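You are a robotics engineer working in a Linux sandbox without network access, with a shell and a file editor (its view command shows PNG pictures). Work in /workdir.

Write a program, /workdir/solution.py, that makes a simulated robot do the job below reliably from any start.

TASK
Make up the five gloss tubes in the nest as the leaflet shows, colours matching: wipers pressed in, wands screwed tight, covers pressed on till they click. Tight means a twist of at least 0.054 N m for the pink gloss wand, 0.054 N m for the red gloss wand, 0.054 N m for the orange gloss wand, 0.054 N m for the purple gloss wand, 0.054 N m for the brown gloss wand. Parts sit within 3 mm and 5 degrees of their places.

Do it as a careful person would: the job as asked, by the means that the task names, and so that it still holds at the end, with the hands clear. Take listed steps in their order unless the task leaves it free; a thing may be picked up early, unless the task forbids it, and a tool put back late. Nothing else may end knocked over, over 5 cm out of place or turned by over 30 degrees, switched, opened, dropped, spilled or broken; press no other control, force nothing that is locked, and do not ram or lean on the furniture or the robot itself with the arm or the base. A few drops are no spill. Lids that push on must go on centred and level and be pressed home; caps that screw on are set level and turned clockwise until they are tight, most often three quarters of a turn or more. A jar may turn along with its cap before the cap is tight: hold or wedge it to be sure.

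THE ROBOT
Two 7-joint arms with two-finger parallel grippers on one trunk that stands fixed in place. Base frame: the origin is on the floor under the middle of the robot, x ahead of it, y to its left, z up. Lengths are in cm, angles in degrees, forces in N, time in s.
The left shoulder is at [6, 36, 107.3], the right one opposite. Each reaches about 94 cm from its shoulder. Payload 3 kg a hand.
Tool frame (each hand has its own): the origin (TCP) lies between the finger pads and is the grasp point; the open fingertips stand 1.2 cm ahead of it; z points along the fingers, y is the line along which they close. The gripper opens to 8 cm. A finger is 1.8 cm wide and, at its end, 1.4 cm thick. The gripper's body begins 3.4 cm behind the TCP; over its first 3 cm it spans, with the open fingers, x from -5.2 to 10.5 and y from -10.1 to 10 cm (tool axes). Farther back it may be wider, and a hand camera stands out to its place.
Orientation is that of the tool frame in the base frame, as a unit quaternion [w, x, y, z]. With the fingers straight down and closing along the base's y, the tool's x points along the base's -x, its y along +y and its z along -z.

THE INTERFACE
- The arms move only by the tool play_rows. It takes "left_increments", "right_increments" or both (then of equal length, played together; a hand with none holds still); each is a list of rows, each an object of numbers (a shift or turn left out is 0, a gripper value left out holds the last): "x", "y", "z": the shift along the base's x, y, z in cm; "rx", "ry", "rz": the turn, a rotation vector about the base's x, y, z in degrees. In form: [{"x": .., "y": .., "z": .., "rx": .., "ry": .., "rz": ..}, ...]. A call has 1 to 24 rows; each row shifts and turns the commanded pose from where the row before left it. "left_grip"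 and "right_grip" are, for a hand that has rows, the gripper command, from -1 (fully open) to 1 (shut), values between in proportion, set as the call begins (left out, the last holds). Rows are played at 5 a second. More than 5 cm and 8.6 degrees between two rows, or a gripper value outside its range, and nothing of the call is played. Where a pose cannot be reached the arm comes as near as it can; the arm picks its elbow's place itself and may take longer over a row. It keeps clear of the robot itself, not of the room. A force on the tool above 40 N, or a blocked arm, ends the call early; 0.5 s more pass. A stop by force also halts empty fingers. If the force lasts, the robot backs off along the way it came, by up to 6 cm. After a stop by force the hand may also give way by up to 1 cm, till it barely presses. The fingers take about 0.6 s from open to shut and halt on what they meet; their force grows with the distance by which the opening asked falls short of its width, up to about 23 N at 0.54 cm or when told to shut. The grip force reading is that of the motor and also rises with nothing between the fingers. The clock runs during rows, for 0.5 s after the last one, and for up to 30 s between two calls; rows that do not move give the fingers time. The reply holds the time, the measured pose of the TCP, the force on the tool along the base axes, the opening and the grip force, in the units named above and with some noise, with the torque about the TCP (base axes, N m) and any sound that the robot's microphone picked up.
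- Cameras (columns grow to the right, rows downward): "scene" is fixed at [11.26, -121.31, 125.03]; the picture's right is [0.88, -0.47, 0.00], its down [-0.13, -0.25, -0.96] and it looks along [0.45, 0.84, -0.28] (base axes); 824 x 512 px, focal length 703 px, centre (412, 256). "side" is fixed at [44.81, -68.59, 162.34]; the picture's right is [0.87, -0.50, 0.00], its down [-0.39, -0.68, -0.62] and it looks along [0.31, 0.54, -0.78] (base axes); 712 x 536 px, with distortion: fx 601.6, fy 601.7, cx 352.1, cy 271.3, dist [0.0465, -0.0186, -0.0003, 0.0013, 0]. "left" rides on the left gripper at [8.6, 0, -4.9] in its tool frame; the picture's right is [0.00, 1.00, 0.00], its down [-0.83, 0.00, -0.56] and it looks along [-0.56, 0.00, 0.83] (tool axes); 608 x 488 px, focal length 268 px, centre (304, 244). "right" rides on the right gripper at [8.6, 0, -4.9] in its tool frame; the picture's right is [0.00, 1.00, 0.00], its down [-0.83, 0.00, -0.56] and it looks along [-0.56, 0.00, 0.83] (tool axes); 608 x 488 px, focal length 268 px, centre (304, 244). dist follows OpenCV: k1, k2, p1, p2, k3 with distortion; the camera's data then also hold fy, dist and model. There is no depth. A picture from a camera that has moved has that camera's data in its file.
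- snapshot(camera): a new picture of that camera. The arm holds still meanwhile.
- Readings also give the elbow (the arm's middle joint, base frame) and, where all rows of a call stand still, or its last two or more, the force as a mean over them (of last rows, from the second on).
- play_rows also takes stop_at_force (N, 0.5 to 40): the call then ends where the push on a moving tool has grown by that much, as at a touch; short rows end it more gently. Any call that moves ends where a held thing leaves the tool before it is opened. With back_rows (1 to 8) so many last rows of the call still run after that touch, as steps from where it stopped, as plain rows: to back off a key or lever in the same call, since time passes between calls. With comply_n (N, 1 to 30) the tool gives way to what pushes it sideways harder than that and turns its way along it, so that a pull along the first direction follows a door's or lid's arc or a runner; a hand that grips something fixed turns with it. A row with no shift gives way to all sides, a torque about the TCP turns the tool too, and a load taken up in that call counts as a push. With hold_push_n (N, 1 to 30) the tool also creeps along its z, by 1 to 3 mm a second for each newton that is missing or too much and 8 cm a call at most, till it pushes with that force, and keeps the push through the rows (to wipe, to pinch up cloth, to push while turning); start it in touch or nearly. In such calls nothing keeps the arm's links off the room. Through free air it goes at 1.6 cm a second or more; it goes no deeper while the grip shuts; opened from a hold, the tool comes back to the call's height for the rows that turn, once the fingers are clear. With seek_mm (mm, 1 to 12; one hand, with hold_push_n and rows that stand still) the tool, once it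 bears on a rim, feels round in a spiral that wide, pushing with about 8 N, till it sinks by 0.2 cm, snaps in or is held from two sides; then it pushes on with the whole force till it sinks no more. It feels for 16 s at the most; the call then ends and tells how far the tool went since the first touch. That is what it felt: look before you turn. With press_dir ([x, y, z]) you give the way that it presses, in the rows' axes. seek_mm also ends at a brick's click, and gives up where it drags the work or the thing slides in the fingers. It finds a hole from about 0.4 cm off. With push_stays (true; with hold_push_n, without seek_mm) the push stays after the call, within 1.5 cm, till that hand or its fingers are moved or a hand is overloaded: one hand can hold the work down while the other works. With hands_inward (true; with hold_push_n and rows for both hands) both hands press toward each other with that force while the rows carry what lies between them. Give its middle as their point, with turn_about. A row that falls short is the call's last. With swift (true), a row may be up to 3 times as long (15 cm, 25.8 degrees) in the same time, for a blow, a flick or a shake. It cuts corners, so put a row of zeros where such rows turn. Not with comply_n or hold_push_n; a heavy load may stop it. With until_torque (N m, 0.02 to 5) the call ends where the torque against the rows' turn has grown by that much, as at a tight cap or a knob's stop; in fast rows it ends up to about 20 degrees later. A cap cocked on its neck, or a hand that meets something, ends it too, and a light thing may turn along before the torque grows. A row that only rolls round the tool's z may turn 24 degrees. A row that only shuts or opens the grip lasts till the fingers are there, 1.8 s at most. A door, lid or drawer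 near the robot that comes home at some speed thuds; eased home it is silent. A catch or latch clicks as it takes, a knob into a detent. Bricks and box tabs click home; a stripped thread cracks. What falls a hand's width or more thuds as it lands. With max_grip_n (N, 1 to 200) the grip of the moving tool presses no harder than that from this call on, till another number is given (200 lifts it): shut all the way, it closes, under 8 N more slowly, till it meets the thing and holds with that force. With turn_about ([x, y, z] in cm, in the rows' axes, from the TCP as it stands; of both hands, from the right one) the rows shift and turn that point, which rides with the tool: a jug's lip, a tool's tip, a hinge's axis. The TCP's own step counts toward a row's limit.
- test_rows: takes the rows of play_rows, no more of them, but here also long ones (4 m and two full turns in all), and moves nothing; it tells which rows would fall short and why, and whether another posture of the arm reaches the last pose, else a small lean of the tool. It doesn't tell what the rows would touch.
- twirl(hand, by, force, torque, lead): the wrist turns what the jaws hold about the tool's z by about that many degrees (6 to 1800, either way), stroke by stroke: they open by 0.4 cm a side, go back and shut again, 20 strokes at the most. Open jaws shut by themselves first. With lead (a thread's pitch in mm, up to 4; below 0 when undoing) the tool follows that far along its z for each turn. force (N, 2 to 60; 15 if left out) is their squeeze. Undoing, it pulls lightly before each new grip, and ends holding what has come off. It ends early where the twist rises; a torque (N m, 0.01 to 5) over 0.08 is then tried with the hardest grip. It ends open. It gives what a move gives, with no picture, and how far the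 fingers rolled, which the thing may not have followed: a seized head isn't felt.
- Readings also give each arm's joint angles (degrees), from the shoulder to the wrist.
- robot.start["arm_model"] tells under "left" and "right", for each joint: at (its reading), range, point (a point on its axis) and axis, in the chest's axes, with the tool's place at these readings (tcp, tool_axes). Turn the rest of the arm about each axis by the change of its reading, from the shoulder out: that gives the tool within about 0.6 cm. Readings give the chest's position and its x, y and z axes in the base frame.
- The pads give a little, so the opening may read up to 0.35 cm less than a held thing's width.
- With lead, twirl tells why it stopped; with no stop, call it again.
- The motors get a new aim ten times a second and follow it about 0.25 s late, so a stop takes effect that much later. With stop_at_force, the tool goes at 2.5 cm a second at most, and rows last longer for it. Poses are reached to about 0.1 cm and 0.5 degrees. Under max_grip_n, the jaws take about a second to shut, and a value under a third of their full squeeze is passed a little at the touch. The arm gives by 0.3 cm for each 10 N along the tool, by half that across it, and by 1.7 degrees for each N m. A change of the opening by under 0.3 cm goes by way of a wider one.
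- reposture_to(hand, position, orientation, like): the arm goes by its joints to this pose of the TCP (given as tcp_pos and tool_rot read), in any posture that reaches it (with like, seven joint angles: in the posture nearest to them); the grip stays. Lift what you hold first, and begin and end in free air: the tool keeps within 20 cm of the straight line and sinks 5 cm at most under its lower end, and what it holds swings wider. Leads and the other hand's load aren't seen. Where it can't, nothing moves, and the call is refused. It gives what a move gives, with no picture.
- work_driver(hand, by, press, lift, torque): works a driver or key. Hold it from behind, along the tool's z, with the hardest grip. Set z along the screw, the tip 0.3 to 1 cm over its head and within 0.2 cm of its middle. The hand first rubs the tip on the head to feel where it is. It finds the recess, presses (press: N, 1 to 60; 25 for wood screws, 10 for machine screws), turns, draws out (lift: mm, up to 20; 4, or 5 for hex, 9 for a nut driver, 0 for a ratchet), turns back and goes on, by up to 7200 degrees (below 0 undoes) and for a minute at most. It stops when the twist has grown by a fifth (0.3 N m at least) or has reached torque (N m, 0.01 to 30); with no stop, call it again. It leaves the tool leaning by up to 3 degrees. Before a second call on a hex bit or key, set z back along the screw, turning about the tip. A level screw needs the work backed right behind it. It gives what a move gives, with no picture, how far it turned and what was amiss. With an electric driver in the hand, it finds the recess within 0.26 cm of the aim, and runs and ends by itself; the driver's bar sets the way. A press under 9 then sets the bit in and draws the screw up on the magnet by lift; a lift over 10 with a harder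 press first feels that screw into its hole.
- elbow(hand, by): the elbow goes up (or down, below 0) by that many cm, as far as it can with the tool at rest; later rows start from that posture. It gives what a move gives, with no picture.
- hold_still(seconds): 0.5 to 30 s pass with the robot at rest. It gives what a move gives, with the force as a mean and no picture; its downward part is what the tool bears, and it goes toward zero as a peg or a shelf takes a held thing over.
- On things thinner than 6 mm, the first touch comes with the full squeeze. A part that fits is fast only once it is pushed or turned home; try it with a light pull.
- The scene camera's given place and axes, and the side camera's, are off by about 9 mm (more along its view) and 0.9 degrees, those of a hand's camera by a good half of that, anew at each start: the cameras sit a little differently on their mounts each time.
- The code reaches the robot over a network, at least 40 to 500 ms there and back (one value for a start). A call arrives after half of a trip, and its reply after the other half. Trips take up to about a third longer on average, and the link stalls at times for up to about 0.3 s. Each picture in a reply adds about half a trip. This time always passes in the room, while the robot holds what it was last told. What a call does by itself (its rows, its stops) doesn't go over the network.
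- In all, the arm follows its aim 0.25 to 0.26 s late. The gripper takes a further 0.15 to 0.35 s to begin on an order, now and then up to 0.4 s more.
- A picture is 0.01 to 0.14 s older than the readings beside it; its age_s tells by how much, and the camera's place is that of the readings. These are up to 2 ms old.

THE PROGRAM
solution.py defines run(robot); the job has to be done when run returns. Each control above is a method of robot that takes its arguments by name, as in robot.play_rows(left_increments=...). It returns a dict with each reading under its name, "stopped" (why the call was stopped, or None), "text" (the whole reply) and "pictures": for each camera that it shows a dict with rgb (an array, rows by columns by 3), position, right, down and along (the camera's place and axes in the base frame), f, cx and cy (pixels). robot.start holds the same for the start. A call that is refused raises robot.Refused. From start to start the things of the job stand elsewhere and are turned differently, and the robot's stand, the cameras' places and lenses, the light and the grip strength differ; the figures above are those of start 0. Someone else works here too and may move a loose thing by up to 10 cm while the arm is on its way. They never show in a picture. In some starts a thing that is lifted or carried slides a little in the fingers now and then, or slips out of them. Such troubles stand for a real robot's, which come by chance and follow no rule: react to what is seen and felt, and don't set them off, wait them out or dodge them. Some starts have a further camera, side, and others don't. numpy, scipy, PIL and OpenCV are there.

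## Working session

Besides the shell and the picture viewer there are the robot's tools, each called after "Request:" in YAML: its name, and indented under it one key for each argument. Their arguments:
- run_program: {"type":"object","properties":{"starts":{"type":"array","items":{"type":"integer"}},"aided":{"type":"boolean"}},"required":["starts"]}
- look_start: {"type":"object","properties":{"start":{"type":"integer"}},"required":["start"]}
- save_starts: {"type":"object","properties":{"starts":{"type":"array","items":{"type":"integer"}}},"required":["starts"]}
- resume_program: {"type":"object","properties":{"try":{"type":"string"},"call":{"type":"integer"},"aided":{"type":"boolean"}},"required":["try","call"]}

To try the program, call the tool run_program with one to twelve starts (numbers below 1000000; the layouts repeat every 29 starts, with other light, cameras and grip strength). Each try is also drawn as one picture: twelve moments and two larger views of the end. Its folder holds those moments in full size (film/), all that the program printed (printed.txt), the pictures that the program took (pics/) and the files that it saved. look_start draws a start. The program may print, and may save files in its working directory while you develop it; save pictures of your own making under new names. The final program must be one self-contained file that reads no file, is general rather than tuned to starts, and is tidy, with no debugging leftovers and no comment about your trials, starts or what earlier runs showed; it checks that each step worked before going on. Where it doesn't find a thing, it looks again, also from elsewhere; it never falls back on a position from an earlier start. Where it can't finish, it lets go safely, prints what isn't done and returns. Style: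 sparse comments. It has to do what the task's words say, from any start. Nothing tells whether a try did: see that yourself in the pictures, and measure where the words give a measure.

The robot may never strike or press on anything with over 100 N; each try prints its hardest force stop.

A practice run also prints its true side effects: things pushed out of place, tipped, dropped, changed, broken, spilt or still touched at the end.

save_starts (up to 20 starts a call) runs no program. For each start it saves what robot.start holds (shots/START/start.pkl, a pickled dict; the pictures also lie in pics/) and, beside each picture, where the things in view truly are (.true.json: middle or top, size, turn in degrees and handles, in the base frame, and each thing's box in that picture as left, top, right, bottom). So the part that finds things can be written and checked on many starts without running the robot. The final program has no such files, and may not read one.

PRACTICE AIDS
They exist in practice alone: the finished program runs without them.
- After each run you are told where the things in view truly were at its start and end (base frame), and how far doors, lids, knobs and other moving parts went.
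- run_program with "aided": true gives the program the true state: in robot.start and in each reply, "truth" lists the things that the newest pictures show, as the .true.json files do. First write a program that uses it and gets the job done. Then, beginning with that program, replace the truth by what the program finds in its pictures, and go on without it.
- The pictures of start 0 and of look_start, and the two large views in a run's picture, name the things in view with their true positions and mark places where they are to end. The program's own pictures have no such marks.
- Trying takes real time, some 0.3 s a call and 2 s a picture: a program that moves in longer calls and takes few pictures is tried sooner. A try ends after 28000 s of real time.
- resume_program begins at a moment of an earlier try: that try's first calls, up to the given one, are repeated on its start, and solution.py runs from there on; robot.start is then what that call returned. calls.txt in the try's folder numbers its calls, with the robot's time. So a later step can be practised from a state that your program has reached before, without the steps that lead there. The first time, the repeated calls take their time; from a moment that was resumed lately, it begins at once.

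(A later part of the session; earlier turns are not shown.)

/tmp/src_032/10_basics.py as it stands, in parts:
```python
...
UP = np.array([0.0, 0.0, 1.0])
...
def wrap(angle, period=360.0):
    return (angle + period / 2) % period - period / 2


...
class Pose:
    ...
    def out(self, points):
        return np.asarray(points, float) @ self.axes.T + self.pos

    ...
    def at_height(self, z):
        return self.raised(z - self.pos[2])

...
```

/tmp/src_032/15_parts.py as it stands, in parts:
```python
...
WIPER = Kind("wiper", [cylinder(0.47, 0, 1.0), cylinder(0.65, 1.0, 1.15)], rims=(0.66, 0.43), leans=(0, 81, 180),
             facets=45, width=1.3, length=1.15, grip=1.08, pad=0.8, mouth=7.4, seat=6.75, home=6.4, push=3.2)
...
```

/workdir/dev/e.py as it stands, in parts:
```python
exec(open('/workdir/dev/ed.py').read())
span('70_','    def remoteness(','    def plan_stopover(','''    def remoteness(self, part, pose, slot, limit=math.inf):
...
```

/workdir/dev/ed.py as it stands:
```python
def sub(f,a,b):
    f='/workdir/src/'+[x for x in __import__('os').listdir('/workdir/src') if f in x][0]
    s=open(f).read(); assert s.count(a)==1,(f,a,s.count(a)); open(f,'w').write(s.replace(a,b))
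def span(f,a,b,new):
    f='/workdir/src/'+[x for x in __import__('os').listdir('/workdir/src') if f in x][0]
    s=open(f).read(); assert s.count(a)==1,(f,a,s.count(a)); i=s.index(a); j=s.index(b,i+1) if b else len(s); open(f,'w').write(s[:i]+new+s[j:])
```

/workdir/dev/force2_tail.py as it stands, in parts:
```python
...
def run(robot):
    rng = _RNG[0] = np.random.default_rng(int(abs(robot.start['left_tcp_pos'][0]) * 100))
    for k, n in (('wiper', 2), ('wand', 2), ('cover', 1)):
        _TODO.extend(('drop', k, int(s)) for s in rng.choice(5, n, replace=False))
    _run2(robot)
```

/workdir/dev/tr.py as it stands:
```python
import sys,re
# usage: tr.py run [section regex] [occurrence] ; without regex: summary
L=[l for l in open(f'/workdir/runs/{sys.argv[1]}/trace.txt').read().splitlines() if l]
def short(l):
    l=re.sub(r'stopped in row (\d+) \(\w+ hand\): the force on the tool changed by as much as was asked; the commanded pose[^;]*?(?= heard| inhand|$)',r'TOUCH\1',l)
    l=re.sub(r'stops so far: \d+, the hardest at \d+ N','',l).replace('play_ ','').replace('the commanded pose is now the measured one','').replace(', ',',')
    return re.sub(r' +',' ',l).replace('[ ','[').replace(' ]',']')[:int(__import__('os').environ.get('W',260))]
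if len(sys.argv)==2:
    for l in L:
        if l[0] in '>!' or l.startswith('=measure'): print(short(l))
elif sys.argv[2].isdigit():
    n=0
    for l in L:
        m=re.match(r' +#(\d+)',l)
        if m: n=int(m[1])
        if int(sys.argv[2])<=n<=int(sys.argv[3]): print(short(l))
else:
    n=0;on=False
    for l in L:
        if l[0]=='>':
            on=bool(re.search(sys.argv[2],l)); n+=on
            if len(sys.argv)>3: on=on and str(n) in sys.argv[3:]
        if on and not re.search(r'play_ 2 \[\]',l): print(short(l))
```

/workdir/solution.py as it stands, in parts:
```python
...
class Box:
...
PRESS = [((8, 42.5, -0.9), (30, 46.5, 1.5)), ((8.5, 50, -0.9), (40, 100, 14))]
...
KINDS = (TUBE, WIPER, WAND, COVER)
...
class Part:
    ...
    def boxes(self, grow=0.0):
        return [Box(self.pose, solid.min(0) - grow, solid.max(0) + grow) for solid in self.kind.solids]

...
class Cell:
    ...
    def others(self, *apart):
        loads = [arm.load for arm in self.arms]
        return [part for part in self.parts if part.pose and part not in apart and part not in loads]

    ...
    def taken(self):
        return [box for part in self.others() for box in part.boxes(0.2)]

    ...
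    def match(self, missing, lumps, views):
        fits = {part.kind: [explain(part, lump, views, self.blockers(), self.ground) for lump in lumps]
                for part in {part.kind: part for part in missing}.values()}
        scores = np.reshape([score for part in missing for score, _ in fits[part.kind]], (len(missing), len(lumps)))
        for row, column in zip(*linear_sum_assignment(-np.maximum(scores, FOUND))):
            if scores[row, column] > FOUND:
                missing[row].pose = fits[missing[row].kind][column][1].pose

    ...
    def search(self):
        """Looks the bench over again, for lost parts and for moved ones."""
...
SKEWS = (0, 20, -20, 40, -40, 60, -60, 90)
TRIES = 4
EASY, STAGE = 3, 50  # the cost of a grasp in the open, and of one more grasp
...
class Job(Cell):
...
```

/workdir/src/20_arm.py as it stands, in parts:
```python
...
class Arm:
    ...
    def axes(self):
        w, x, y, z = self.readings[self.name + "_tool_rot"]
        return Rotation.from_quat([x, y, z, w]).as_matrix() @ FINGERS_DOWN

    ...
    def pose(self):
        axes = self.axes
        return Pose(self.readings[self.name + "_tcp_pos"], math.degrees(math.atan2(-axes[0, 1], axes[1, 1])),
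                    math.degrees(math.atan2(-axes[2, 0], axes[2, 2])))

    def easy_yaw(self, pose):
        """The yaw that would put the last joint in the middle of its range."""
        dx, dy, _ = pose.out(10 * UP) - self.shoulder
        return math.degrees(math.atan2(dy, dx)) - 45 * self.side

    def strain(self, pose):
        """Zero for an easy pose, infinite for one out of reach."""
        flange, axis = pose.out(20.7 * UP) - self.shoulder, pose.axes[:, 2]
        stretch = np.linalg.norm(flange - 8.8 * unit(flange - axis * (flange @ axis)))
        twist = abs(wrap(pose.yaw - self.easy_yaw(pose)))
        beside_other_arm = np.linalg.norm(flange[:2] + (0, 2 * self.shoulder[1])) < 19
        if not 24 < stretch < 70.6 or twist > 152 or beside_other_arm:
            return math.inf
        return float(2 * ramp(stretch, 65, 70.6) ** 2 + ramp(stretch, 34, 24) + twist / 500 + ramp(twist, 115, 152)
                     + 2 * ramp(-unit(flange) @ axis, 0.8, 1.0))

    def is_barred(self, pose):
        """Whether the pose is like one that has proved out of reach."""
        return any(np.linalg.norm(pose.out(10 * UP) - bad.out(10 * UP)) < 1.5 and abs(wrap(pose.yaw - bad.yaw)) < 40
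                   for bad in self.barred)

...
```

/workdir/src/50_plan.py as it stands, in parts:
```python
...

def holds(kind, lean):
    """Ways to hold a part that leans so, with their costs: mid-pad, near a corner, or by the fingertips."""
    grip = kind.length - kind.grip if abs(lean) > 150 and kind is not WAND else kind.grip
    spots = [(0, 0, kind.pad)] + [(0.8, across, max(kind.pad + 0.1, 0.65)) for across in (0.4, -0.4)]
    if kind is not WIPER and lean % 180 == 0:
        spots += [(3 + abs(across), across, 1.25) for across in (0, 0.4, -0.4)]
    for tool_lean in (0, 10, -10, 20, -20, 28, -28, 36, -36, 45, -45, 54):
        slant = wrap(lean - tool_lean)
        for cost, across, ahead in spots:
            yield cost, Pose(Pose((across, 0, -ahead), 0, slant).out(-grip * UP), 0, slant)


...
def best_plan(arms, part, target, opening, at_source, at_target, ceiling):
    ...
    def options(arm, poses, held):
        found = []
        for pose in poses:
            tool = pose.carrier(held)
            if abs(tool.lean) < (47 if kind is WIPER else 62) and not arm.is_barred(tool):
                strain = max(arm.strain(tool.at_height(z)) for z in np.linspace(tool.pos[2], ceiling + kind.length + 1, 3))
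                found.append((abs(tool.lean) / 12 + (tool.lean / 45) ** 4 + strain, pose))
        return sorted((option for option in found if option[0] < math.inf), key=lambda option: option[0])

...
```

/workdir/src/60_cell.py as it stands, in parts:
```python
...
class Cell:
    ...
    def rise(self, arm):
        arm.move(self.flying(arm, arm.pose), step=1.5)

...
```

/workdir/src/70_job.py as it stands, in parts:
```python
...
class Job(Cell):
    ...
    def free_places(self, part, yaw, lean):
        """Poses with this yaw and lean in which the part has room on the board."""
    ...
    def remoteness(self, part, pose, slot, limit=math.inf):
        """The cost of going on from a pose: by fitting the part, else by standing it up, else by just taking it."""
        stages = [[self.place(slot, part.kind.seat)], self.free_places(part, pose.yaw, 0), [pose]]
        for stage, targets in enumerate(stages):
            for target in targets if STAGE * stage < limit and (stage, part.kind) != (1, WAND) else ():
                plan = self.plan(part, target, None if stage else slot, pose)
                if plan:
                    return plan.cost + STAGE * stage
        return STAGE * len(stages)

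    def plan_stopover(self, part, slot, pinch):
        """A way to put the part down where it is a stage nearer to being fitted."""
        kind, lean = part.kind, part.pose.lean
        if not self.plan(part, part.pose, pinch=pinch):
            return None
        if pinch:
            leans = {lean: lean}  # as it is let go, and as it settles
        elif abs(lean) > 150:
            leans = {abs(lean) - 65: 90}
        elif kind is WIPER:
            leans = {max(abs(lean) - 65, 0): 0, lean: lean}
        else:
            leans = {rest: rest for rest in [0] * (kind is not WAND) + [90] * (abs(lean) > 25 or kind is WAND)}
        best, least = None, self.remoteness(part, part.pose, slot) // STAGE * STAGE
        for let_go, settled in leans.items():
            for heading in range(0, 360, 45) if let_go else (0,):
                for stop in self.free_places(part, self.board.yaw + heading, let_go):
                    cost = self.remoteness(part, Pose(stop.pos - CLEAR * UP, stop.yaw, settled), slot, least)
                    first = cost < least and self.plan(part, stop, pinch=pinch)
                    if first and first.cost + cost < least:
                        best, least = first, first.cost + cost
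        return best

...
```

```bash
cd /workdir && python3 - <<'E'
exec(open('/workdir/dev/ed.py').read())
span('20_arm','    def strain(self, pose):','    def is_barred','''    def strain(self, pose, rise=0.0):
        """Zero for an easy pose, infinite for one out of reach; the worst on the way up by rise."""
        (x, y, low), (ax, ay, az) = (pose.out(20.7 * UP) - self.shoulder).tolist(), pose.axes[:, 2].tolist()
        twist, worst = abs(wrap(pose.yaw - self.easy_yaw(pose))), 0.0
        beside_other_arm = math.hypot(x, y + 2 * self.shoulder[1]) < 19
        for z in (low, low + rise / 2, low + rise):
            reach, along = math.hypot(x, y, z), x * ax + y * ay + z * az
            stretch = math.hypot(along, math.sqrt(abs(reach ** 2 - along ** 2)) - 8.8)
            if not 24 < stretch < 70.6 or twist > 152 or beside_other_arm:
                return math.inf
            worst = max(worst, (max(stretch - 65, 0) / 4) ** 2 + max(34 - stretch, 0) / 10 + 10 * max(-along / reach - 0.8, 0))
        return worst + twist / 500 + max(twist - 115, 0) / 37

''')
sub('50_plan','strain = max(arm.strain(tool.at_height(z)) for z in np.linspace(tool.pos[2], ceiling + kind.length + 1, 3))','strain = arm.strain(tool, ceiling + kind.length + 1 - tool.pos[2])')
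sub('70_job','self.free_places(part, pose.yaw, 0), [pose]]','self.free_places(part, pose.yaw, upright_enough(part.kind, pose.lean)), [pose]]')
sub('70_job','leans = {max(abs(lean) - 65, 0): 0, lean: lean}','leans = {upright_enough(kind, lean): 0, lean: lean}')
sub('50_plan','def holds(kind, lean):','''def upright_enough(kind, lean):
    """The lean at which a part is let go to stand; a wiper rights itself the rest of the way."""
    return max(abs(lean) - 65, 0) if kind is WIPER and abs(lean) < 100 else 0


def holds(kind, lean):''')
E
(python3 dev/t_lie.py 1 24 > /tmp/g1 & python3 dev/t_lie.py 2 24 > /tmp/g2; wait); cat /tmp/g1 /tmp/g2 | sort -k2,2
```

```text
0 cover 4 [ -6.3 -11.5] 96  r(10>10)pinch-40@1.7 r(45>-45) 5s
1 cover 0 [  1.1 -16.3] 17  r(-10>-10)pinch73@1.7TIGHT r(45>-45) 8s
1 cover 3 [ 9.1 -2.6] 92  r(-20>-20)pinch-60@1.7 l(45>-45) 8s
13 cover 3 [ 9.5 -5.3] 14  l(0>0) r(45>-45) 8s
15 cover 2 [  8.7 -24.9] 15  r(10>10)pinch75@1.7 l(45>-45) 6s
20 cover 1 [-3.7  1.2] 83  r(-20>-20)pinch-83@1.7 r(45>-45) 8s
21 cover 0 [ 15.6 -27.8] -75  r(0>0) l(45>-45) 6s
25 cover 3 [ -6.6 -37.3] -145  r(0>0)pinch40@1.7 l(45>-45) 7s
25 cover 3 [-12.2 -44. ] -128  r(45>-45) 0s
25 cover 4 [ -6.8 -27.6] -22  r(-10>-10)pinch-60@1.7 l(45>-45) 7s
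9 cover 2 [ -0.6 -21.7] 102  NONE 1s
9 cover 4 [  3.1 -25.3] -38  r(36>36)pinch-40@1.7 r(45>-45) 8s
0 tube 3 [-8.9  5.5] -63  r(0>0)pinch0@1.2 l(-36>54) 4s
1 tube 4 [-13.9   6.1] -110  l(45>-45) r(0>0) 1s
13 tube 2 [11.7 -1. ] 119  r(-10>-10)pinch20@4.9 r(45>-45) 5s
15 tube 3 [-0.4 40.3] 149  l(0>0) l(-36>54) 3s
18 tube 3 [-13.8   8. ] 100  r(45>-45) 0s
20 tube 2 [-4.2  8.5] 101  r(-10>-10)pinch40@4.9 l(-36>54) 4s
21 tube 1 [-21.5   2.8] -7  r(36>-54) r(0>0) 1s
21 tube 4 [11.7 -6.1] -144  r(0>0)pinch0@3.1 r(54>-36) 5s
25 tube 1 [10.2 -0.7] 39  l(0>0) l(-36>54) 3s
26 tube 4 [-8.1 -0.5] 180  l(54>-36) 0s
6 tube 1 [-8.3  6.3] 178  r(0>0) r(45>-45) 4s
6 tube 1 [-8.9 11. ] -81  l(-10>-10)pinch0@3.1 l(45>-45) 5s
1 wand 0 [  3.4 -20.3] -6  NONE 1s
18 wand 3 [-11.  -13.4] -107  l(0>0) l(45>-45) 3s
20 wand 4 [  9.  -16.8] 164  r(10>10)pinch-60@6.6TIGHT r(45>-45) 4s
25 wand 0 [ 9.3 -9.1] 131  r(0>0) r(45>-45) 2s
25 wand 3 [ -0.2 -17.5] 145  NONE 1s
26 wand 0 [-4.   0.9] -69  l(-10>-10)pinch60@6.6 l(45>-45) 5s
6 wand 1 [ -8.9 -19.8] -80  NONE 1s
6 wand 2 [ 10.4 -12.4] -123  r(10>10)pinch33@6.6 r(45>-45) 3s
6 wand 2 [ 14.7 -17.1] 172  r(10>10)pinch8@6.6 r(45>-45) 3s
9 wand 2 [  8.6 -14.7] 42  l(-10>-10)pinch48@6.6 r(45>-45) 4s
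9 wand 3 [ -9.9 -24.8] -118  l(10>10)pinch28@6.6 l(45>-45) 6s
9 wand 4 [  3.1 -19.1] -155  NONE 1s
0 wiper 2 [13.6  8.3] 168  r(28>-37)TIGHT r(0>0) 4s
1 wiper 3 [ 4.4 27. ] 106  l(-28>37) l(0>0) 4s
10 wiper 2 [ 4.6 16.5] -149  l(0>0)pinch0@0.6 l(-20>45) r(0>0) 13s
10 wiper 2 [-2.4 10.2] 103  NONE 1s
13 wiper 0 [-7.1 29.9] -54  r(0>0)pinch20@0.6 r(36>-29) r(0>0) 17s
13 wiper 1 [-2.8 14.4] -148  l(0>0)pinch-32@0.6 r(36>-29) l(0>0) 17s
13 wiper 3 [7.6 1.9] -99  r(-20>-20)pinch-81@0.6 r(36>-29) l(0>0) 17s
15 wiper 2 [ 3.1 16.9] 104  l(-20>45) r(0>0) 4s
15 wiper 4 [9.8 1.3] 97  r(0>0)pinch60@0.6 l(-20>45) r(0>0) 11s
18 wiper 2 [ 1.2 18.1] 6  l(0>0)pinch84@0.6 l(-20>45) l(0>0) 14s
18 wiper 2 [-2.2 25. ] -136  l(0>0)pinch40@0.6 r(-20>45) l(0>0) 18s
21 wiper 2 [-1.  15.7] -111  l(-10>-10) l(-20>45) r(0>0) 15s
```

```bash
cd /workdir && python3 - <<'E'
s=open('dev/force2_tail.py').read()
s=s.replace("(('wiper', 2), ('wand', 2), ('cover', 1))","_COUNTS")
s+='''_fa = Job.fit_all
Job.fit_all = lambda self, kind: _fa(self, kind) if KINDS.index(kind) <= _LAST else None
'''
open('dev/force3_tail.py','w').write(s)
E
(cat src/*.py dev/tail.py dev/force3_tail.py; echo "_COUNTS, _LAST = (('wiper', 4),), 1") > solution.py && python3 -c "import solution"
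cat > dev/wip.py <<'E'
import sys,re,os,glob
for d in sorted(glob.glob(f'/workdir/runs/{sys.argv[1]}*')):
  L=open(d+'/trace.txt').read().splitlines(); print('==',d[14:]); kind=sys.argv[2] if len(sys.argv)>2 else 'wiper'
  for i,l in enumerate(L):
    m=re.match(r'>pick \w+ (?:'+kind+r') (\w+) (?:skew (\S+) )?cost \S+ from \[.*?\] (\S+) (\S+) to \[(.*?)\] (\S+) (\S+)',l)
    if not m: continue
    j=next((k for k in range(i+1,len(L)) if L[k].startswith(('>pick','>inspect'))),len(L)); S=L[i:j]
    me=[x for x in S if x.startswith('=measure')]
    lean=re.search(r'\] (\S+) (\S+) moved',me[0])[2] if me else '?'
    ih=[re.sub(' +',' ',re.search(r' o([\d.]+)',x)[1]+' '+x[x.index('inhand')+7:]) for x in S if 'inhand' in x]
    out=[x[x.index(':')+2:][:40] for x in S if x.startswith(('!pick','!insert','!put_down','!fasten','!choose'))]+[re.sub(' +',' ',x[2:].split(' ',2)[2]) for x in S if x.startswith('= ')]+['PRESSED']*any(x.startswith('>press') for x in S)
    if out==['PRESSED'] and float(lean)==0 and m[4]=='0' and (kind!='wiper' or '77.' in re.search(r'at \[(.*?)\]',me[0])[1].split()[2]): continue
    if out[:1]==['dropped on purpose']: print('  drop',out[1:]); continue
    print(re.search(r'#\d+',' '.join(S))[0],l.split()[2][:3],m[1][0],'skew',m[2],'part',lean,'tool',m[4],'>',m[7],'slot' if any(x.startswith('>insert') for x in S) else 'down',*ih[:1],'|',*ih[-1:],out)
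E
```

```text
(no output)
```

Request:
run_program:
  starts: [120,121,122,123,125]
  aided: true

```text
start 120: the program ran to its end; ended at 2814 s after 1590 calls; force stops 0; side effects: none; picture: runs/033_start120/film.png
truly, at the start (base frame, cm): pink gloss tube middle [51.9, -16.1, 79.6], turned 131.0 degrees; red gloss tube middle [48.9, -6.8, 79.6], turned -88.0 degrees; orange gloss tube middle [45.1, 12.7, 79.6], turned -99.0 degrees; purple gloss tube middle [52.6, 31.9, 78.7], turned -110.0 degrees; brown gloss tube middle [56.5, -11.0, 79.6], turned -167.0 degrees; wiper middle [50.5, 23.5, 77.7], turned 90.0 degrees; pink gloss wand middle [65.5, -27.5, 80.2], turned 90.0 degrees; pink cover middle [69.7, -8.3, 77.6], turned -10.0 degrees; wiper middle [55.5, 23.5, 77.7], turned 90.0 degrees; red gloss wand middle [50.5, -27.5, 80.2], turned 90.0 degrees; red cover middle [61.9, -45.0, 76.7], turned 115.0 degrees; wiper middle [60.5, 23.5, 77.7], turned 90.0 degrees; orange gloss wand middle [70.5, -27.5, 80.2], turned 90.0 degrees; orange cover middle [77.7, -36.2, 76.7], turned 99.0 degrees; wiper middle [65.5, 23.5, 77.7], turned 90.0 degrees; purple gloss wand middle [55.5, -27.5, 80.2], turned 90.0 degrees
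truly, at the end (base frame, cm): pink gloss tube middle [62.5, 4.0, 80.4], turned -180.0 degrees; red gloss tube middle [62.5, -1.0, 80.4], turned -90.0 degrees; orange gloss tube middle [62.5, -6.0, 80.4], turned -90.0 degrees; purple gloss tube middle [62.5, -11.0, 80.4], turned 180.0 degrees; brown gloss tube middle [62.5, -16.0, 80.4], turned -90.0 degrees; wiper middle [62.5, -6.0, 83.7], turned 81.0 degrees; pink gloss wand middle [65.5, -27.5, 80.2], turned 90.0 degrees; pink cover middle [69.7, -8.3, 77.6], turned -11.0 degrees; wiper middle [62.5, -11.0, 83.7], turned 93.0 degrees; red gloss wand middle [50.5, -27.5, 80.2], turned 90.0 degrees; red cover middle [61.9, -45.0, 76.7], turned 115.0 degrees; wiper middle [62.5, -16.0, 83.7], turned 91.0 degrees; orange gloss wand middle [70.5, -27.5, 80.2], turned 90.0 degrees; orange cover middle [77.7, -36.2, 76.7], turned 99.0 degrees; wiper middle [62.5, -1.0, 83.7], turned 160.0 degrees; purple gloss wand middle [55.5, -27.5, 80.2], turned 90.0 degrees
brown wiper: dropped on purpose
orange wiper: dropped on purpose
red wiper: dropped on purpose
pink wiper: dropped on purpose
red wiper: the fingers met something
pink wiper: it was not found
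red wiper: it was not found
Not done: pink wand, pink cover, red wand, red cover, orange wand, orange cover, purple wand, purple cover, brown wand, brown cover.
fast 22222 cpu 264

start 121: the program ran to its end; ended at 2548 s after 1758 calls; force stops 0; side effects: none; picture: runs/033_start121/film.png
truly, at the start (base frame, cm): pink gloss tube middle [45.8, -14.0, 79.6], turned -109.0 degrees; red gloss tube middle [33.0, -4.3, 78.7], turned -85.0 degrees; orange gloss tube middle [35.0, -27.8, 79.6], turned 32.0 degrees; purple gloss tube middle [36.1, -18.9, 79.6], turned 31.0 degrees; brown gloss tube middle [40.7, 8.7, 79.6], turned -94.0 degrees; wiper middle [40.5, 13.5, 77.7], turned 90.0 degrees; pink gloss wand middle [55.5, -37.5, 80.2], turned 90.0 degrees; pink cover middle [44.8, -27.1, 77.6], turned -159.0 degrees; wiper middle [45.5, 13.5, 77.7], turned 90.0 degrees; red gloss wand middle [40.5, -37.5, 80.2], turned 90.0 degrees; red cover middle [60.4, -23.2, 77.6], turned -171.0 degrees; wiper middle [50.5, 13.5, 77.7], turned 90.0 degrees; orange gloss wand middle [60.5, -37.5, 80.2], turned 90.0 degrees; orange cover middle [56.9, -50.6, 77.6], turned -152.0 degrees; wiper middle [55.5, 13.5, 77.7], turned 90.0 degrees; purple gloss wand middle [45.5, -37.5, 80.2], turned 90.0 degrees
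truly, at the end (base frame, cm): pink gloss tube middle [52.5, -6.0, 80.4], turned -180.0 degrees; red gloss tube middle [52.5, -11.0, 80.4], turned -90.0 degrees; orange gloss tube middle [52.5, -16.0, 80.4], turned 0.0 degrees; purple gloss tube middle [52.5, -21.0, 80.4], turned 90.0 degrees; brown gloss tube middle [52.5, -26.0, 80.4], turned -90.0 degrees; wiper middle [52.5, -6.0, 83.7], turned 43.0 degrees; pink gloss wand middle [55.5, -37.5, 80.2], turned 90.0 degrees; pink cover middle [44.8, -27.1, 77.6], turned -159.0 degrees; wiper middle [52.5, -26.0, 83.7], turned -23.0 degrees; red gloss wand middle [40.5, -37.5, 80.2], turned 90.0 degrees; red cover middle [60.4, -23.2, 77.6], turned -171.0 degrees; wiper middle [50.2, 5.3, 76.9], turned -80.0 degrees; orange gloss wand middle [60.5, -37.5, 80.2], turned 90.0 degrees; orange cover middle [56.9, -50.6, 77.6], turned -152.0 degrees; wiper middle [52.5, -16.0, 83.7], turned 71.0 degrees; purple gloss wand middle [45.5, -37.5, 80.2], turned 90.0 degrees
brown wiper: dropped on purpose
purple wiper: dropped on purpose
orange wiper: dropped on purpose
red wiper: dropped on purpose
red wiper: it was not found
red wiper: it was not found
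red wiper: it was not found
Not done: pink wand, pink cover, red wiper, red wand, red cover, orange wand, orange cover, purple wand, purple cover, brown wand, brown cover.
fast 21222 cpu 312

start 122: the program ran to its end; ended at 1351 s after 839 calls; force stops 0; side effects: none; picture: runs/033_start122/film.png
truly, at the start (base frame, cm): pink gloss tube middle [40.9, 34.8, 76.0], turned 90.0 degrees; red gloss tube middle [38.7, 4.7, 79.6], turned -172.0 degrees; orange gloss tube middle [44.9, -2.0, 79.6], turned 88.0 degrees; purple gloss tube middle [36.4, -13.0, 79.6], turned -150.0 degrees; brown gloss tube middle [32.5, 18.8, 78.7], turned 54.0 degrees; wiper middle [40.5, 23.5, 77.7], turned 90.0 degrees; pink gloss wand middle [55.5, -27.5, 80.2], turned 90.0 degrees; pink cover middle [35.8, -6.4, 77.6], turned -163.0 degrees; wiper middle [45.5, 23.5, 77.7], turned 90.0 degrees; red gloss wand middle [40.5, -27.5, 80.2], turned 90.0 degrees; red cover middle [63.1, -11.0, 77.6], turned -124.0 degrees; wiper middle [50.5, 23.5, 77.7], turned 90.0 degrees; orange gloss wand middle [60.5, -27.5, 80.2], turned 90.0 degrees; orange cover middle [55.0, -32.1, 77.6], turned -48.0 degrees; wiper middle [55.5, 23.5, 77.7], turned 90.0 degrees; purple gloss wand middle [45.5, -27.5, 80.2], turned 90.0 degrees
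truly, at the end (base frame, cm): pink gloss tube middle [52.5, 4.0, 80.4], turned 180.0 degrees; red gloss tube middle [52.5, -1.0, 80.4], turned 180.0 degrees; orange gloss tube middle [52.5, -6.0, 80.4], turned 90.0 degrees; purple gloss tube middle [52.5, -11.0, 80.4], turned -180.0 degrees; brown gloss tube middle [52.5, -16.0, 80.4], turned 0.0 degrees; wiper middle [52.5, -6.0, 83.7], turned 10.0 degrees; pink gloss wand middle [55.5, -27.5, 80.2], turned 90.0 degrees; pink cover middle [35.8, -6.4, 77.6], turned -163.0 degrees; wiper middle [52.5, -11.0, 83.7], turned 96.0 degrees; red gloss wand middle [40.5, -27.5, 80.2], turned 90.0 degrees; red cover middle [63.1, -11.0, 77.6], turned -124.0 degrees; wiper middle [52.5, -1.0, 83.7], turned 89.0 degrees; orange gloss wand middle [60.5, -27.5, 80.2], turned 90.0 degrees; orange cover middle [55.0, -32.1, 77.6], turned -48.0 degrees; wiper middle [52.5, 4.0, 83.7], turned 90.0 degrees; purple gloss wand middle [45.5, -27.5, 80.2], turned 90.0 degrees
pink tube: no hand can get at it
brown wiper: dropped on purpose
purple wiper: dropped on purpose
orange wiper: dropped on purpose
red wiper: dropped on purpose
Not done: pink wand, pink cover, red wand, red cover, orange wand, orange cover, purple wand, purple cover, brown wand, brown cover.
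fast 22222 cpu 88

start 123: the program ran to its end; ended at 1745 s after 981 calls; force stops 0; side effects: none; picture: runs/033_start123/film.png
truly, at the start (base frame, cm): pink gloss tube middle [35.6, -14.1, 79.6], turned 47.0 degrees; red gloss tube middle [48.0, 9.5, 79.6], turned 62.0 degrees; orange gloss tube middle [35.4, 6.9, 79.6], turned -109.0 degrees; purple gloss tube middle [65.8, -14.7, 79.6], turned 54.0 degrees; brown gloss tube middle [42.8, 23.2, 78.7], turned 62.0 degrees; wiper middle [40.5, 13.5, 77.7], turned 90.0 degrees; pink gloss wand middle [55.5, -37.5, 80.2], turned 90.0 degrees; pink cover middle [66.1, -49.9, 77.6], turned -13.0 degrees; wiper middle [45.5, 13.5, 77.7], turned 90.0 degrees; red gloss wand middle [40.5, -37.5, 80.2], turned 90.0 degrees; red cover middle [48.0, -55.0, 76.7], turned 25.0 degrees; wiper middle [50.5, 13.5, 77.7], turned 90.0 degrees; orange gloss wand middle [60.5, -37.5, 80.2], turned 90.0 degrees; orange cover middle [41.0, -31.0, 77.6], turned 43.0 degrees; wiper middle [55.5, 13.5, 77.7], turned 90.0 degrees; purple gloss wand middle [45.5, -37.5, 80.2], turned 90.0 degrees
truly, at the end (base frame, cm): pink gloss tube middle [52.5, -6.0, 80.4], turned 90.0 degrees; red gloss tube middle [52.5, -11.0, 80.4], turned 90.0 degrees; orange gloss tube middle [52.5, -16.0, 80.4], turned -90.0 degrees; purple gloss tube middle [52.5, -21.0, 80.4], turned 180.0 degrees; brown gloss tube middle [52.5, -26.0, 80.4], turned 90.0 degrees; wiper middle [52.5, -26.0, 83.7], turned 44.0 degrees; pink gloss wand middle [55.5, -37.5, 80.2], turned 90.0 degrees; pink cover middle [66.1, -49.9, 77.6], turned -13.0 degrees; wiper middle [52.5, -16.0, 83.7], turned 12.0 degrees; red gloss wand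 middle [40.5, -37.5, 80.2], turned 90.0 degrees; red cover middle [48.0, -55.0, 76.7], turned 25.0 degrees; wiper middle [52.5, -21.0, 83.7], turned 45.0 degrees; orange gloss wand middle [60.5, -37.5, 80.2], turned 90.0 degrees; orange cover middle [41.0, -31.0, 77.6], turned 43.0 degrees; wiper middle [52.5, -11.0, 83.7], turned 117.0 degrees; purple gloss wand middle [45.5, -37.5, 80.2], turned 90.0 degrees
brown wiper: dropped on purpose
orange wiper: dropped on purpose
red wiper: dropped on purpose
pink wiper: dropped on purpose
orange wiper: the fingers did not close on it
pink wiper: it would not go in
Not done: pink wand, pink cover, red wand, red cover, orange wand, orange cover, purple wand, purple cover, brown wand, brown cover.
fast 22222 cpu 114

start 125: the program ran to its end; ended at 1536 s after 928 calls; force stops 0; side effects: none; picture: runs/033_start125/film.png
truly, at the start (base frame, cm): pink gloss tube middle [65.4, 27.5, 79.6], turned 177.0 degrees; red gloss tube middle [59.8, 4.9, 79.6], turned 65.0 degrees; orange gloss tube middle [31.8, 30.5, 78.7], turned -3.0 degrees; purple gloss tube middle [43.9, 20.3, 79.6], turned -3.0 degrees; brown gloss tube middle [59.1, 10.3, 79.6], turned -152.0 degrees; wiper middle [40.5, 33.5, 77.7], turned 90.0 degrees; pink gloss wand middle [55.5, -17.5, 80.2], turned 90.0 degrees; pink cover middle [31.1, -27.1, 76.7], turned -180.0 degrees; wiper middle [45.5, 33.5, 77.7], turned 90.0 degrees; red gloss wand middle [40.5, -17.5, 80.2], turned 90.0 degrees; red cover middle [65.1, -35.6, 76.7], turned -79.0 degrees; wiper middle [50.5, 33.5, 77.7], turned 90.0 degrees; orange gloss wand middle [60.5, -17.5, 80.2], turned 90.0 degrees; orange cover middle [54.8, -22.3, 77.6], turned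 -70.0 degrees; wiper middle [55.5, 33.5, 77.7], turned 90.0 degrees; purple gloss wand middle [45.5, -17.5, 80.2], turned 90.0 degrees
truly, at the end (base frame, cm): pink gloss tube middle [52.5, 14.0, 80.4], turned 90.0 degrees; red gloss tube middle [52.5, 9.0, 80.4], turned 0.0 degrees; orange gloss tube middle [52.5, 4.0, 80.4], turned 0.0 degrees; purple gloss tube middle [52.5, -1.0, 80.4], turned 0.0 degrees; brown gloss tube middle [52.5, -6.0, 80.4], turned -180.0 degrees; wiper middle [52.5, 4.0, 83.7], turned 92.0 degrees; pink gloss wand middle [55.5, -17.5, 80.2], turned 90.0 degrees; pink cover middle [31.1, -27.1, 76.7], turned -180.0 degrees; wiper middle [52.5, 9.0, 83.7], turned 63.0 degrees; red gloss wand middle [40.5, -17.5, 80.2], turned 90.0 degrees; red cover middle [65.1, -35.6, 76.7], turned -79.0 degrees; wiper middle [52.5, -6.0, 83.7], turned 94.0 degrees; orange gloss wand middle [60.5, -17.5, 80.2], turned 90.0 degrees; orange cover middle [54.8, -22.3, 77.6], turned -70.0 degrees; wiper middle [52.5, 14.0, 83.7], turned 159.0 degrees; purple gloss wand middle [45.5, -17.5, 80.2], turned 90.0 degrees
purple wiper: dropped on purpose
orange wiper: dropped on purpose
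red wiper: dropped on purpose
pink wiper: dropped on purpose
Not done: pink wand, pink cover, red wand, red cover, orange wand, orange cover, purple wand, purple cover, brown wand, brown cover.
fast 22222 cpu 156
```

```bash
cd /workdir; python3 dev/wip.py 033
```

```text
== 033_start120
  drop ['[-4.67 3.26 0.48] 330 81']
  drop ['[-0.02 27.3 0.01] 0 0']
  drop ['[ 4.53 13.58 3.78] 246 81']
  drop ['None', 'None']
#647 wip l skew None part 0.0 tool 0 > 0 slot 1.18 [0.03 0.03 0.09] tilt 6 | 1.18 [0.04 0.02 0.1 ] tilt 6 ['PRESSED']
#693 wip r skew 20 part 81.0 tool -20 > -20 down 1.23 [ 0.61 -0.02 0.09] tilt 82 | 1.22 [ 0.55 -0.03 0.06] tilt 82 ['[-10.81 10.7 0.5 ] 108 81', '[14.34 51.58 -0.42] 155 81']
#777 wip r skew None part 81.1 tool 36 > -29 down 1.2 [-0.01 0.01 0.01] tilt 81 | 1.2 [0.06 0.04 0.07] tilt 16 ['[-10.96 10.91 0.02] 0 0']
#865 wip l skew None part 0.0 tool 0 > 0 slot 1.21 [-0.06 0.08 0.11] tilt 3 | 1.21 [-0.04 0.02 0.01] tilt 3 ['PRESSED']
#895 wip l skew None part 81.0 tool 0 > 0 down | ['the fingers met something', 'it was not found', 'it was not found', 'None', 'None', 'None', 'None', 'None', 'None', 'None', 'None', '[ 8.43 43.9 -0.42] 9 81', 'None', '[ 4.56 13.64 3.79] 246 81', 'None']
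#1247 wip l skew None part 81.1 tool 0 > 0 down 1.13 [ 0.06 0.02 -0.07] tilt 82 | 1.13 [ 0.09 -0.02 -0.15] tilt 82 ['[-10.96 11.5 0.48] 266 81', 'None', '[ 2.89 11.88 3.3 ] 0 0']
#1385 wip r skew None part 0.0 tool 0 > 0 slot | ['PRESSED']
#1416 wip r skew None part 80.8 tool -20 > 45 down 1.12 [ 0.02 -0.07 0.08] tilt 81 | 1.12 [-0.01 -0.05 0.01] tilt 16 ['[-11.06 -10.88 0.01] 0 0']
#1505 wip l skew None part 0.0 tool 0 > 0 slot 1.09 [-0.12 -0.02 0.05] tilt 2 | 1.09 [-0.05 0.02 -0.01] tilt 2 ['PRESSED']
== 033_start121
  drop ['[ 3.73 25.11 0.5 ] 77 81']
  drop ['[ 9.13 35. -0.41] 40 81']
  drop ['[-8.87 27.63 0.5 ] 14 81', 'None', 'None']
  drop ['[10.99 26.15 1.16] 0 180', 'None', 'None']
#680 wip r skew None part 80.6 tool -0 > -0 down 1.17 [-0.05 -0.05 -0.08] tilt 81 | 1.17 [ 0.04 -0.01 -0.08] tilt 81 ['[-11.37 7.8 0.49] 46 81', 'None', 'None']
#822 wip l skew None part 80.6 tool -20 > 45 down 1.12 [ 0.02 -0. -0.06] tilt 81 | 1.12 [-0.03 0.02 -0.02] tilt 16 ['[-10.99 7.78 0.01] 0 0', 'None', 'None']
#961 wip r skew None part 0.0 tool 0 > 0 slot 1.14 [-0.01 0.03 0.05] tilt 2 | 1.14 [ 0.03 -0.04 0.07] tilt 2 ['PRESSED']
#995 wip l skew None part 180.0 tool -28 > 37 down | ['[-11.53 6.93 0.48] 52 81', '[ 8.55 43.24 -0.41] 24 81']
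#1075 wip l skew None part 80.6 tool -20 > 45 down | ['[-11.07 7.86 0.01] 0 0', '[16.05 -6.41 -0.41] 318 81']
#1165 wip l skew None part 0.0 tool 0 > 0 slot | ['PRESSED']
#1197 wip l skew None part 80.5 tool -28 > 37 down 1.15 [ 0.07 0.04 -0.04] tilt 81 | 1.15 [ 0.03 -0.01 -0.04] tilt 16 ['[-11.23 7.89 0.01] 0 0', 'None', 'None']
#1338 wip l skew None part 0.0 tool 0 > 0 slot 1.09 [0.08 0.08 0.08] tilt 5 | 1.14 [0.06 0.09 0.02] tilt 6 ['it was not found', 'it was not found', 'it was not found', 'None', 'None', 'None', 'None', 'None', '[ 3.93 -7.35 3.79] 253 81', 'PRESSED']
== 033_start122
  drop ['[-0. 29.5 1.2] -0 0']
  drop ['[-2.06 15.11 0.03] 0 0']
  drop ['[-3.05 12.36 0.04] 0 0']
  drop ['[2. 5. 7.55] -0 0']
#709 wip l skew None part 0.0 tool 0 > 0 slot 1.18 [-0.05 0.06 0.02] tilt 6 | 1.18 [-0.05 0.03 -0.03] tilt 6 ['PRESSED']
#753 wip l skew None part 0.0 tool -20 > -20 slot 1.2 [-0.06 0.07 -0.06] tilt 2 | 1.2 [-0.1 0.06 -0.06] tilt 2 ['PRESSED']
== 033_start123
  drop ['[ 4.85 27.13 0.03] 0 0']
  drop ['[-4.4 28.48 0.03] 0 0']
  drop ['[10. 29.5 1.2] -0 0']
  drop ['[ 3.37 12.56 3.28] 0 0']
#592 wip l skew None part 0.0 tool 0 > 0 down | ['the fingers did not close on it', '[13.33 25.25 0.02] 0 0']
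#662 wip r skew None part 0.0 tool 0 > 0 slot 1.17 [-0.02 0.08 0.1 ] tilt 3 | 1.16 [-0.02 0.03 0.06] tilt 3 ['PRESSED']
#703 wip l skew None part 0.0 tool 0 > 0 slot 1.18 [0.12 0.13 0.15] tilt 13 | 1.18 [0.15 0.11 0.18] tilt 12 ['it would not go in', '[-3.94 28.81 0.03] 0 0']
#855 wip l skew None part 0.0 tool 0 > 0 slot 1.19 [ 0.02 0.01 -0.02] tilt 4 | 1.17 [ 0.04 -0.02 0.02] tilt 3 ['PRESSED']
#890 wip r skew None part 0.0 tool 0 > 0 slot | ['PRESSED']
== 033_start125
  drop ['[ 0.1 24.92 1.16] 0 180']
  drop ['[ 9.31 27.25 0.02] 0 0']
  drop ['[-2.79 22.24 1.62] 0 0']
  drop ['[ 0.4 14.33 0.02] 0 0']
#589 wip l skew None part 0.0 tool 0 > 0 slot | ['PRESSED']
#653 wip l skew None part 0.0 tool -20 > -20 slot 1.16 [-0.04 -0. 0.16] tilt 1 | 1.15 [ 0.02 -0.01 0.17] tilt 1 ['PRESSED']
#685 wip l skew None part 180.0 tool -28 > 37 down 0.86 [ 0.05 -0.04 0.09] tilt 179 | 0.86 [ 0.01 -0.04 0.11] tilt 114 ['[-11.72 7.22 0.5 ] 48 81']
#763 wip l skew None part 81.0 tool -20 > 45 down 1.12 [-0.01 0.01 0.12] tilt 82 | 1.12 [-0.04 0.01 0.06] tilt 17 ['[-11.07 -0.16 0.01] 0 0']
#846 wip r skew None part 0.0 tool 0 > 0 slot 1.13 [ 0.01 -0.03 0.08] tilt 0 | 1.13 [0.01 0.01 0.06] tilt 0 ['PRESSED']
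```

```bash
cd /workdir && for r in 030_start64 033_start122; do W=170 python3 dev/tr.py $r | grep -n "pink tube\|choose" | head -8; done; W=200 python3 dev/tr.py 033_start123 598 612;  W=200 python3 dev/tr.py 033_start120 900 916
```

```text
5:>plan_stopover pink tube 0 0 
6:!choose 0: no hand can get at it
26:>plan_stopover pink tube 0 0 
27:>pick pink tube left skew 0 cost 3.1 from [40.62 35.58 76.63] 290 0 to [40.52 -1.02 77.65] 315 1
28:=measure pink tube True agree 0.90 at [42.15 31.32 75.97] 109.7 89.7 moved [0.01 -0.02 -0.08] -0.1 err [0.01 0. -0.01]
30:>pick pink tube right skew 0 cost 13.9 from [40.1 -0.61 77.6] 495 45 to [51.76 3.99 81.74] 0 -45
31:=measure pink tube True agree 0.84 at [43.81 -4.05 76.91] 315.1 -90.8 moved [0.12 0.15 0.06] 0.1 err [-0.01 0.06 -0.04]
32:>insert pink tube 0 right skew 0 cost 13.9 from [40.1 -0.61 77.6] 495 45 to [51.76 3.99 81.74] 0 -45
5:>plan_stopover pink tube 0 
6:!choose 0 False: no hand can get at it
26:>plan_stopover pink tube 0 
27:>pick pink tube left skew None cost 3.0 from [40.69 35.6 76.68] 290 0 to [40.55 -0.99 77.68] 315 0
28:=measure pink tube True agree 0.92 at [42.21 31.34 75.97] 109.7 89.5 moved [0. -0.03 -0.1] 0.0 err [0.07 0.02 -0.]
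30:>pick pink tube right skew None cost 13.9 from [40.14 -0.57 77.63] 495 45 to [51.8 4.02 81.77] -0 -45
31:=measure pink tube True agree 0.95 at [43.64 -4.21 76.9] 314.9 -90.4 moved [-0.08 -0.04 0.01] -0.0 err [0.03 0.11 -0.02]
32:>insert pink tube 0 right skew None cost 13.9 from [40.14 -0.57 77.63] 495 45 to [51.8 4.02 81.77] -0 -45
 #598 t1064.7 l 19 [5] [55.71 11. 78.03] -89.9 -0.1 F[0.4,0.3,-0.8] T0.0 o2.21 
 #599 t1066.3 l 4 [5] [55.35 11.11 77.86] -89.9 -0.1 F[0.1,-0.6,0.3] T-0.03 o2.21 
 #600 t1068.0 l 4 [] [55.3 11.31 77.87] -90.3 0.1 F[-0.5,-0.1,0.8] T0.04 o2.21 
 #601 t1069.7 l 4 [] [55.37 11.2 77.86] -90.3 0.1 F[-0.2,0.7,0.0] T0.03 o2.21 
 #602 t1073.1 l 6 [7,1.0] [55.37 11.19 77.86] -90.3 0.1 F[0.2,-0.4,0.7] T0.0 o0.0 
 #603 t1075.2 l 6 [200] [55.37 11.19 77.86] -90.3 0.1 F[0.2,0.0,0.1] T0.0 o0.0 
 #604 t1077.4 l 6 [200,0.375] [55.37 11.19 77.86] -90.3 0.1 F[-0.5,0.2,-0.3] T-0.06 o2.48 
 #605 t1078.8 l 3 [] [55.37 11.19 77.86] -90.3 0.1 F[0.1,-0.9,0.3] T0.03 o2.48 
!pick white wiper: the fingers did not close on it
 #606 t1081.3 l 8 [] [55.48 11.28 86.55] -90.3 0.1 F[-0.2,0.0,-1.0] T0.02 o2.48 
 #607 t1082.8 r 3 [] [38.16 -49.88 110.43] 20.3 0.1 F[0.2,-0.1,-0.4] T-0.02 o0.0 
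>search 
>survey 
 #609 t1087.2 l 16 [0.25] [41.52 -4.05 103.02] -0.0 -0.0 F[-0.2,-0.8,-0.1] T0.02 o3.0 
 #610 pic 118
 #612 t1091.0 l 10 [0.25] [45.78 17.44 97.79] -0.1 15.1 F[-0.4,0.1,0.9] T0.02 o3.0 
 #901 t1628.0 l 8 [0.44999999999999996] [76.15 17.62 86.39] 66.0 -0.1 F[0.0,0.1,0.5] T0.01 o2.22 
 #902 pic 178
 #904 t1631.4 l 9 [0.44999999999999996] [64.56 6.81 92.58] 66.0 -0.0 F[0.0,0.2,0.5] T0.03 o2.22 
 #905 pic 179
 #907 t1634.2 l 6 [0.44999999999999996] [64.61 6.78 86.84] 66.0 -0.0 F[0.2,-0.2,0.2] T0.0 o2.22 
 #908 pic 180
=measure white wiper True agree 0.61 at [65.08 7.5 79.62] 246.3 81.0 moved [0.01 -0.05 -0.01] 0.2 
 #909 t1636.2 l 3 [] [64.73 6.85 86.96] 66.0 -0.0 F[0.2,0.9,0.0] T-0.01 o2.22 
 #910 t1639.8 l 13 [5] [64.93 6.91 81.5] 66.0 -0.0 F[0.2,-1.2,0.5] T0.01 o2.22 TOUCH13
 #911 t1641.4 l 4 [] [64.85 6.96 81.57] 66.0 -0.0 F[-0.2,0.1,0.3] T0.01 o2.22 
!pick white wiper: the fingers met something
 #912 t1643.4 l 6 [] [64.97 7.01 86.54] 66.0 -0.0 F[0.1,0.5,-0.6] T0.01 o2.22 
 #913 t1644.8 r 3 [] [38.01 -49.96 110.3] 19.8 0.1 F[0.4,0.4,-0.6] T0.03 o2.98 
>search 
>survey 
 #915 t1648.6 l 13 [0.25] [52.32 8.86 102.83] 0.1 0.1 F[0.4,-0.4,0.3] T-0.01 o2.99 
 #916 pic 181
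```

```bash
cd /workdir && python3 - <<'E'
exec(open('/workdir/dev/ed.py').read())
sub('60_cell','''        return [box for part in self.others() for box in part.boxes(0.2)]''','''        return [Box(self.board, *shape) for shape in PRESS] + [box for part in self.others() for box in part.boxes(0.2)]''')
sub('70_job','TRIES = 4','TRIES = 5')
E
(cat src/*.py dev/tail.py dev/force3_tail.py; echo "_COUNTS, _LAST = (('tube', 3),), 0") > solution.py && python3 -c "import solution"
```

```text
(no output)
```

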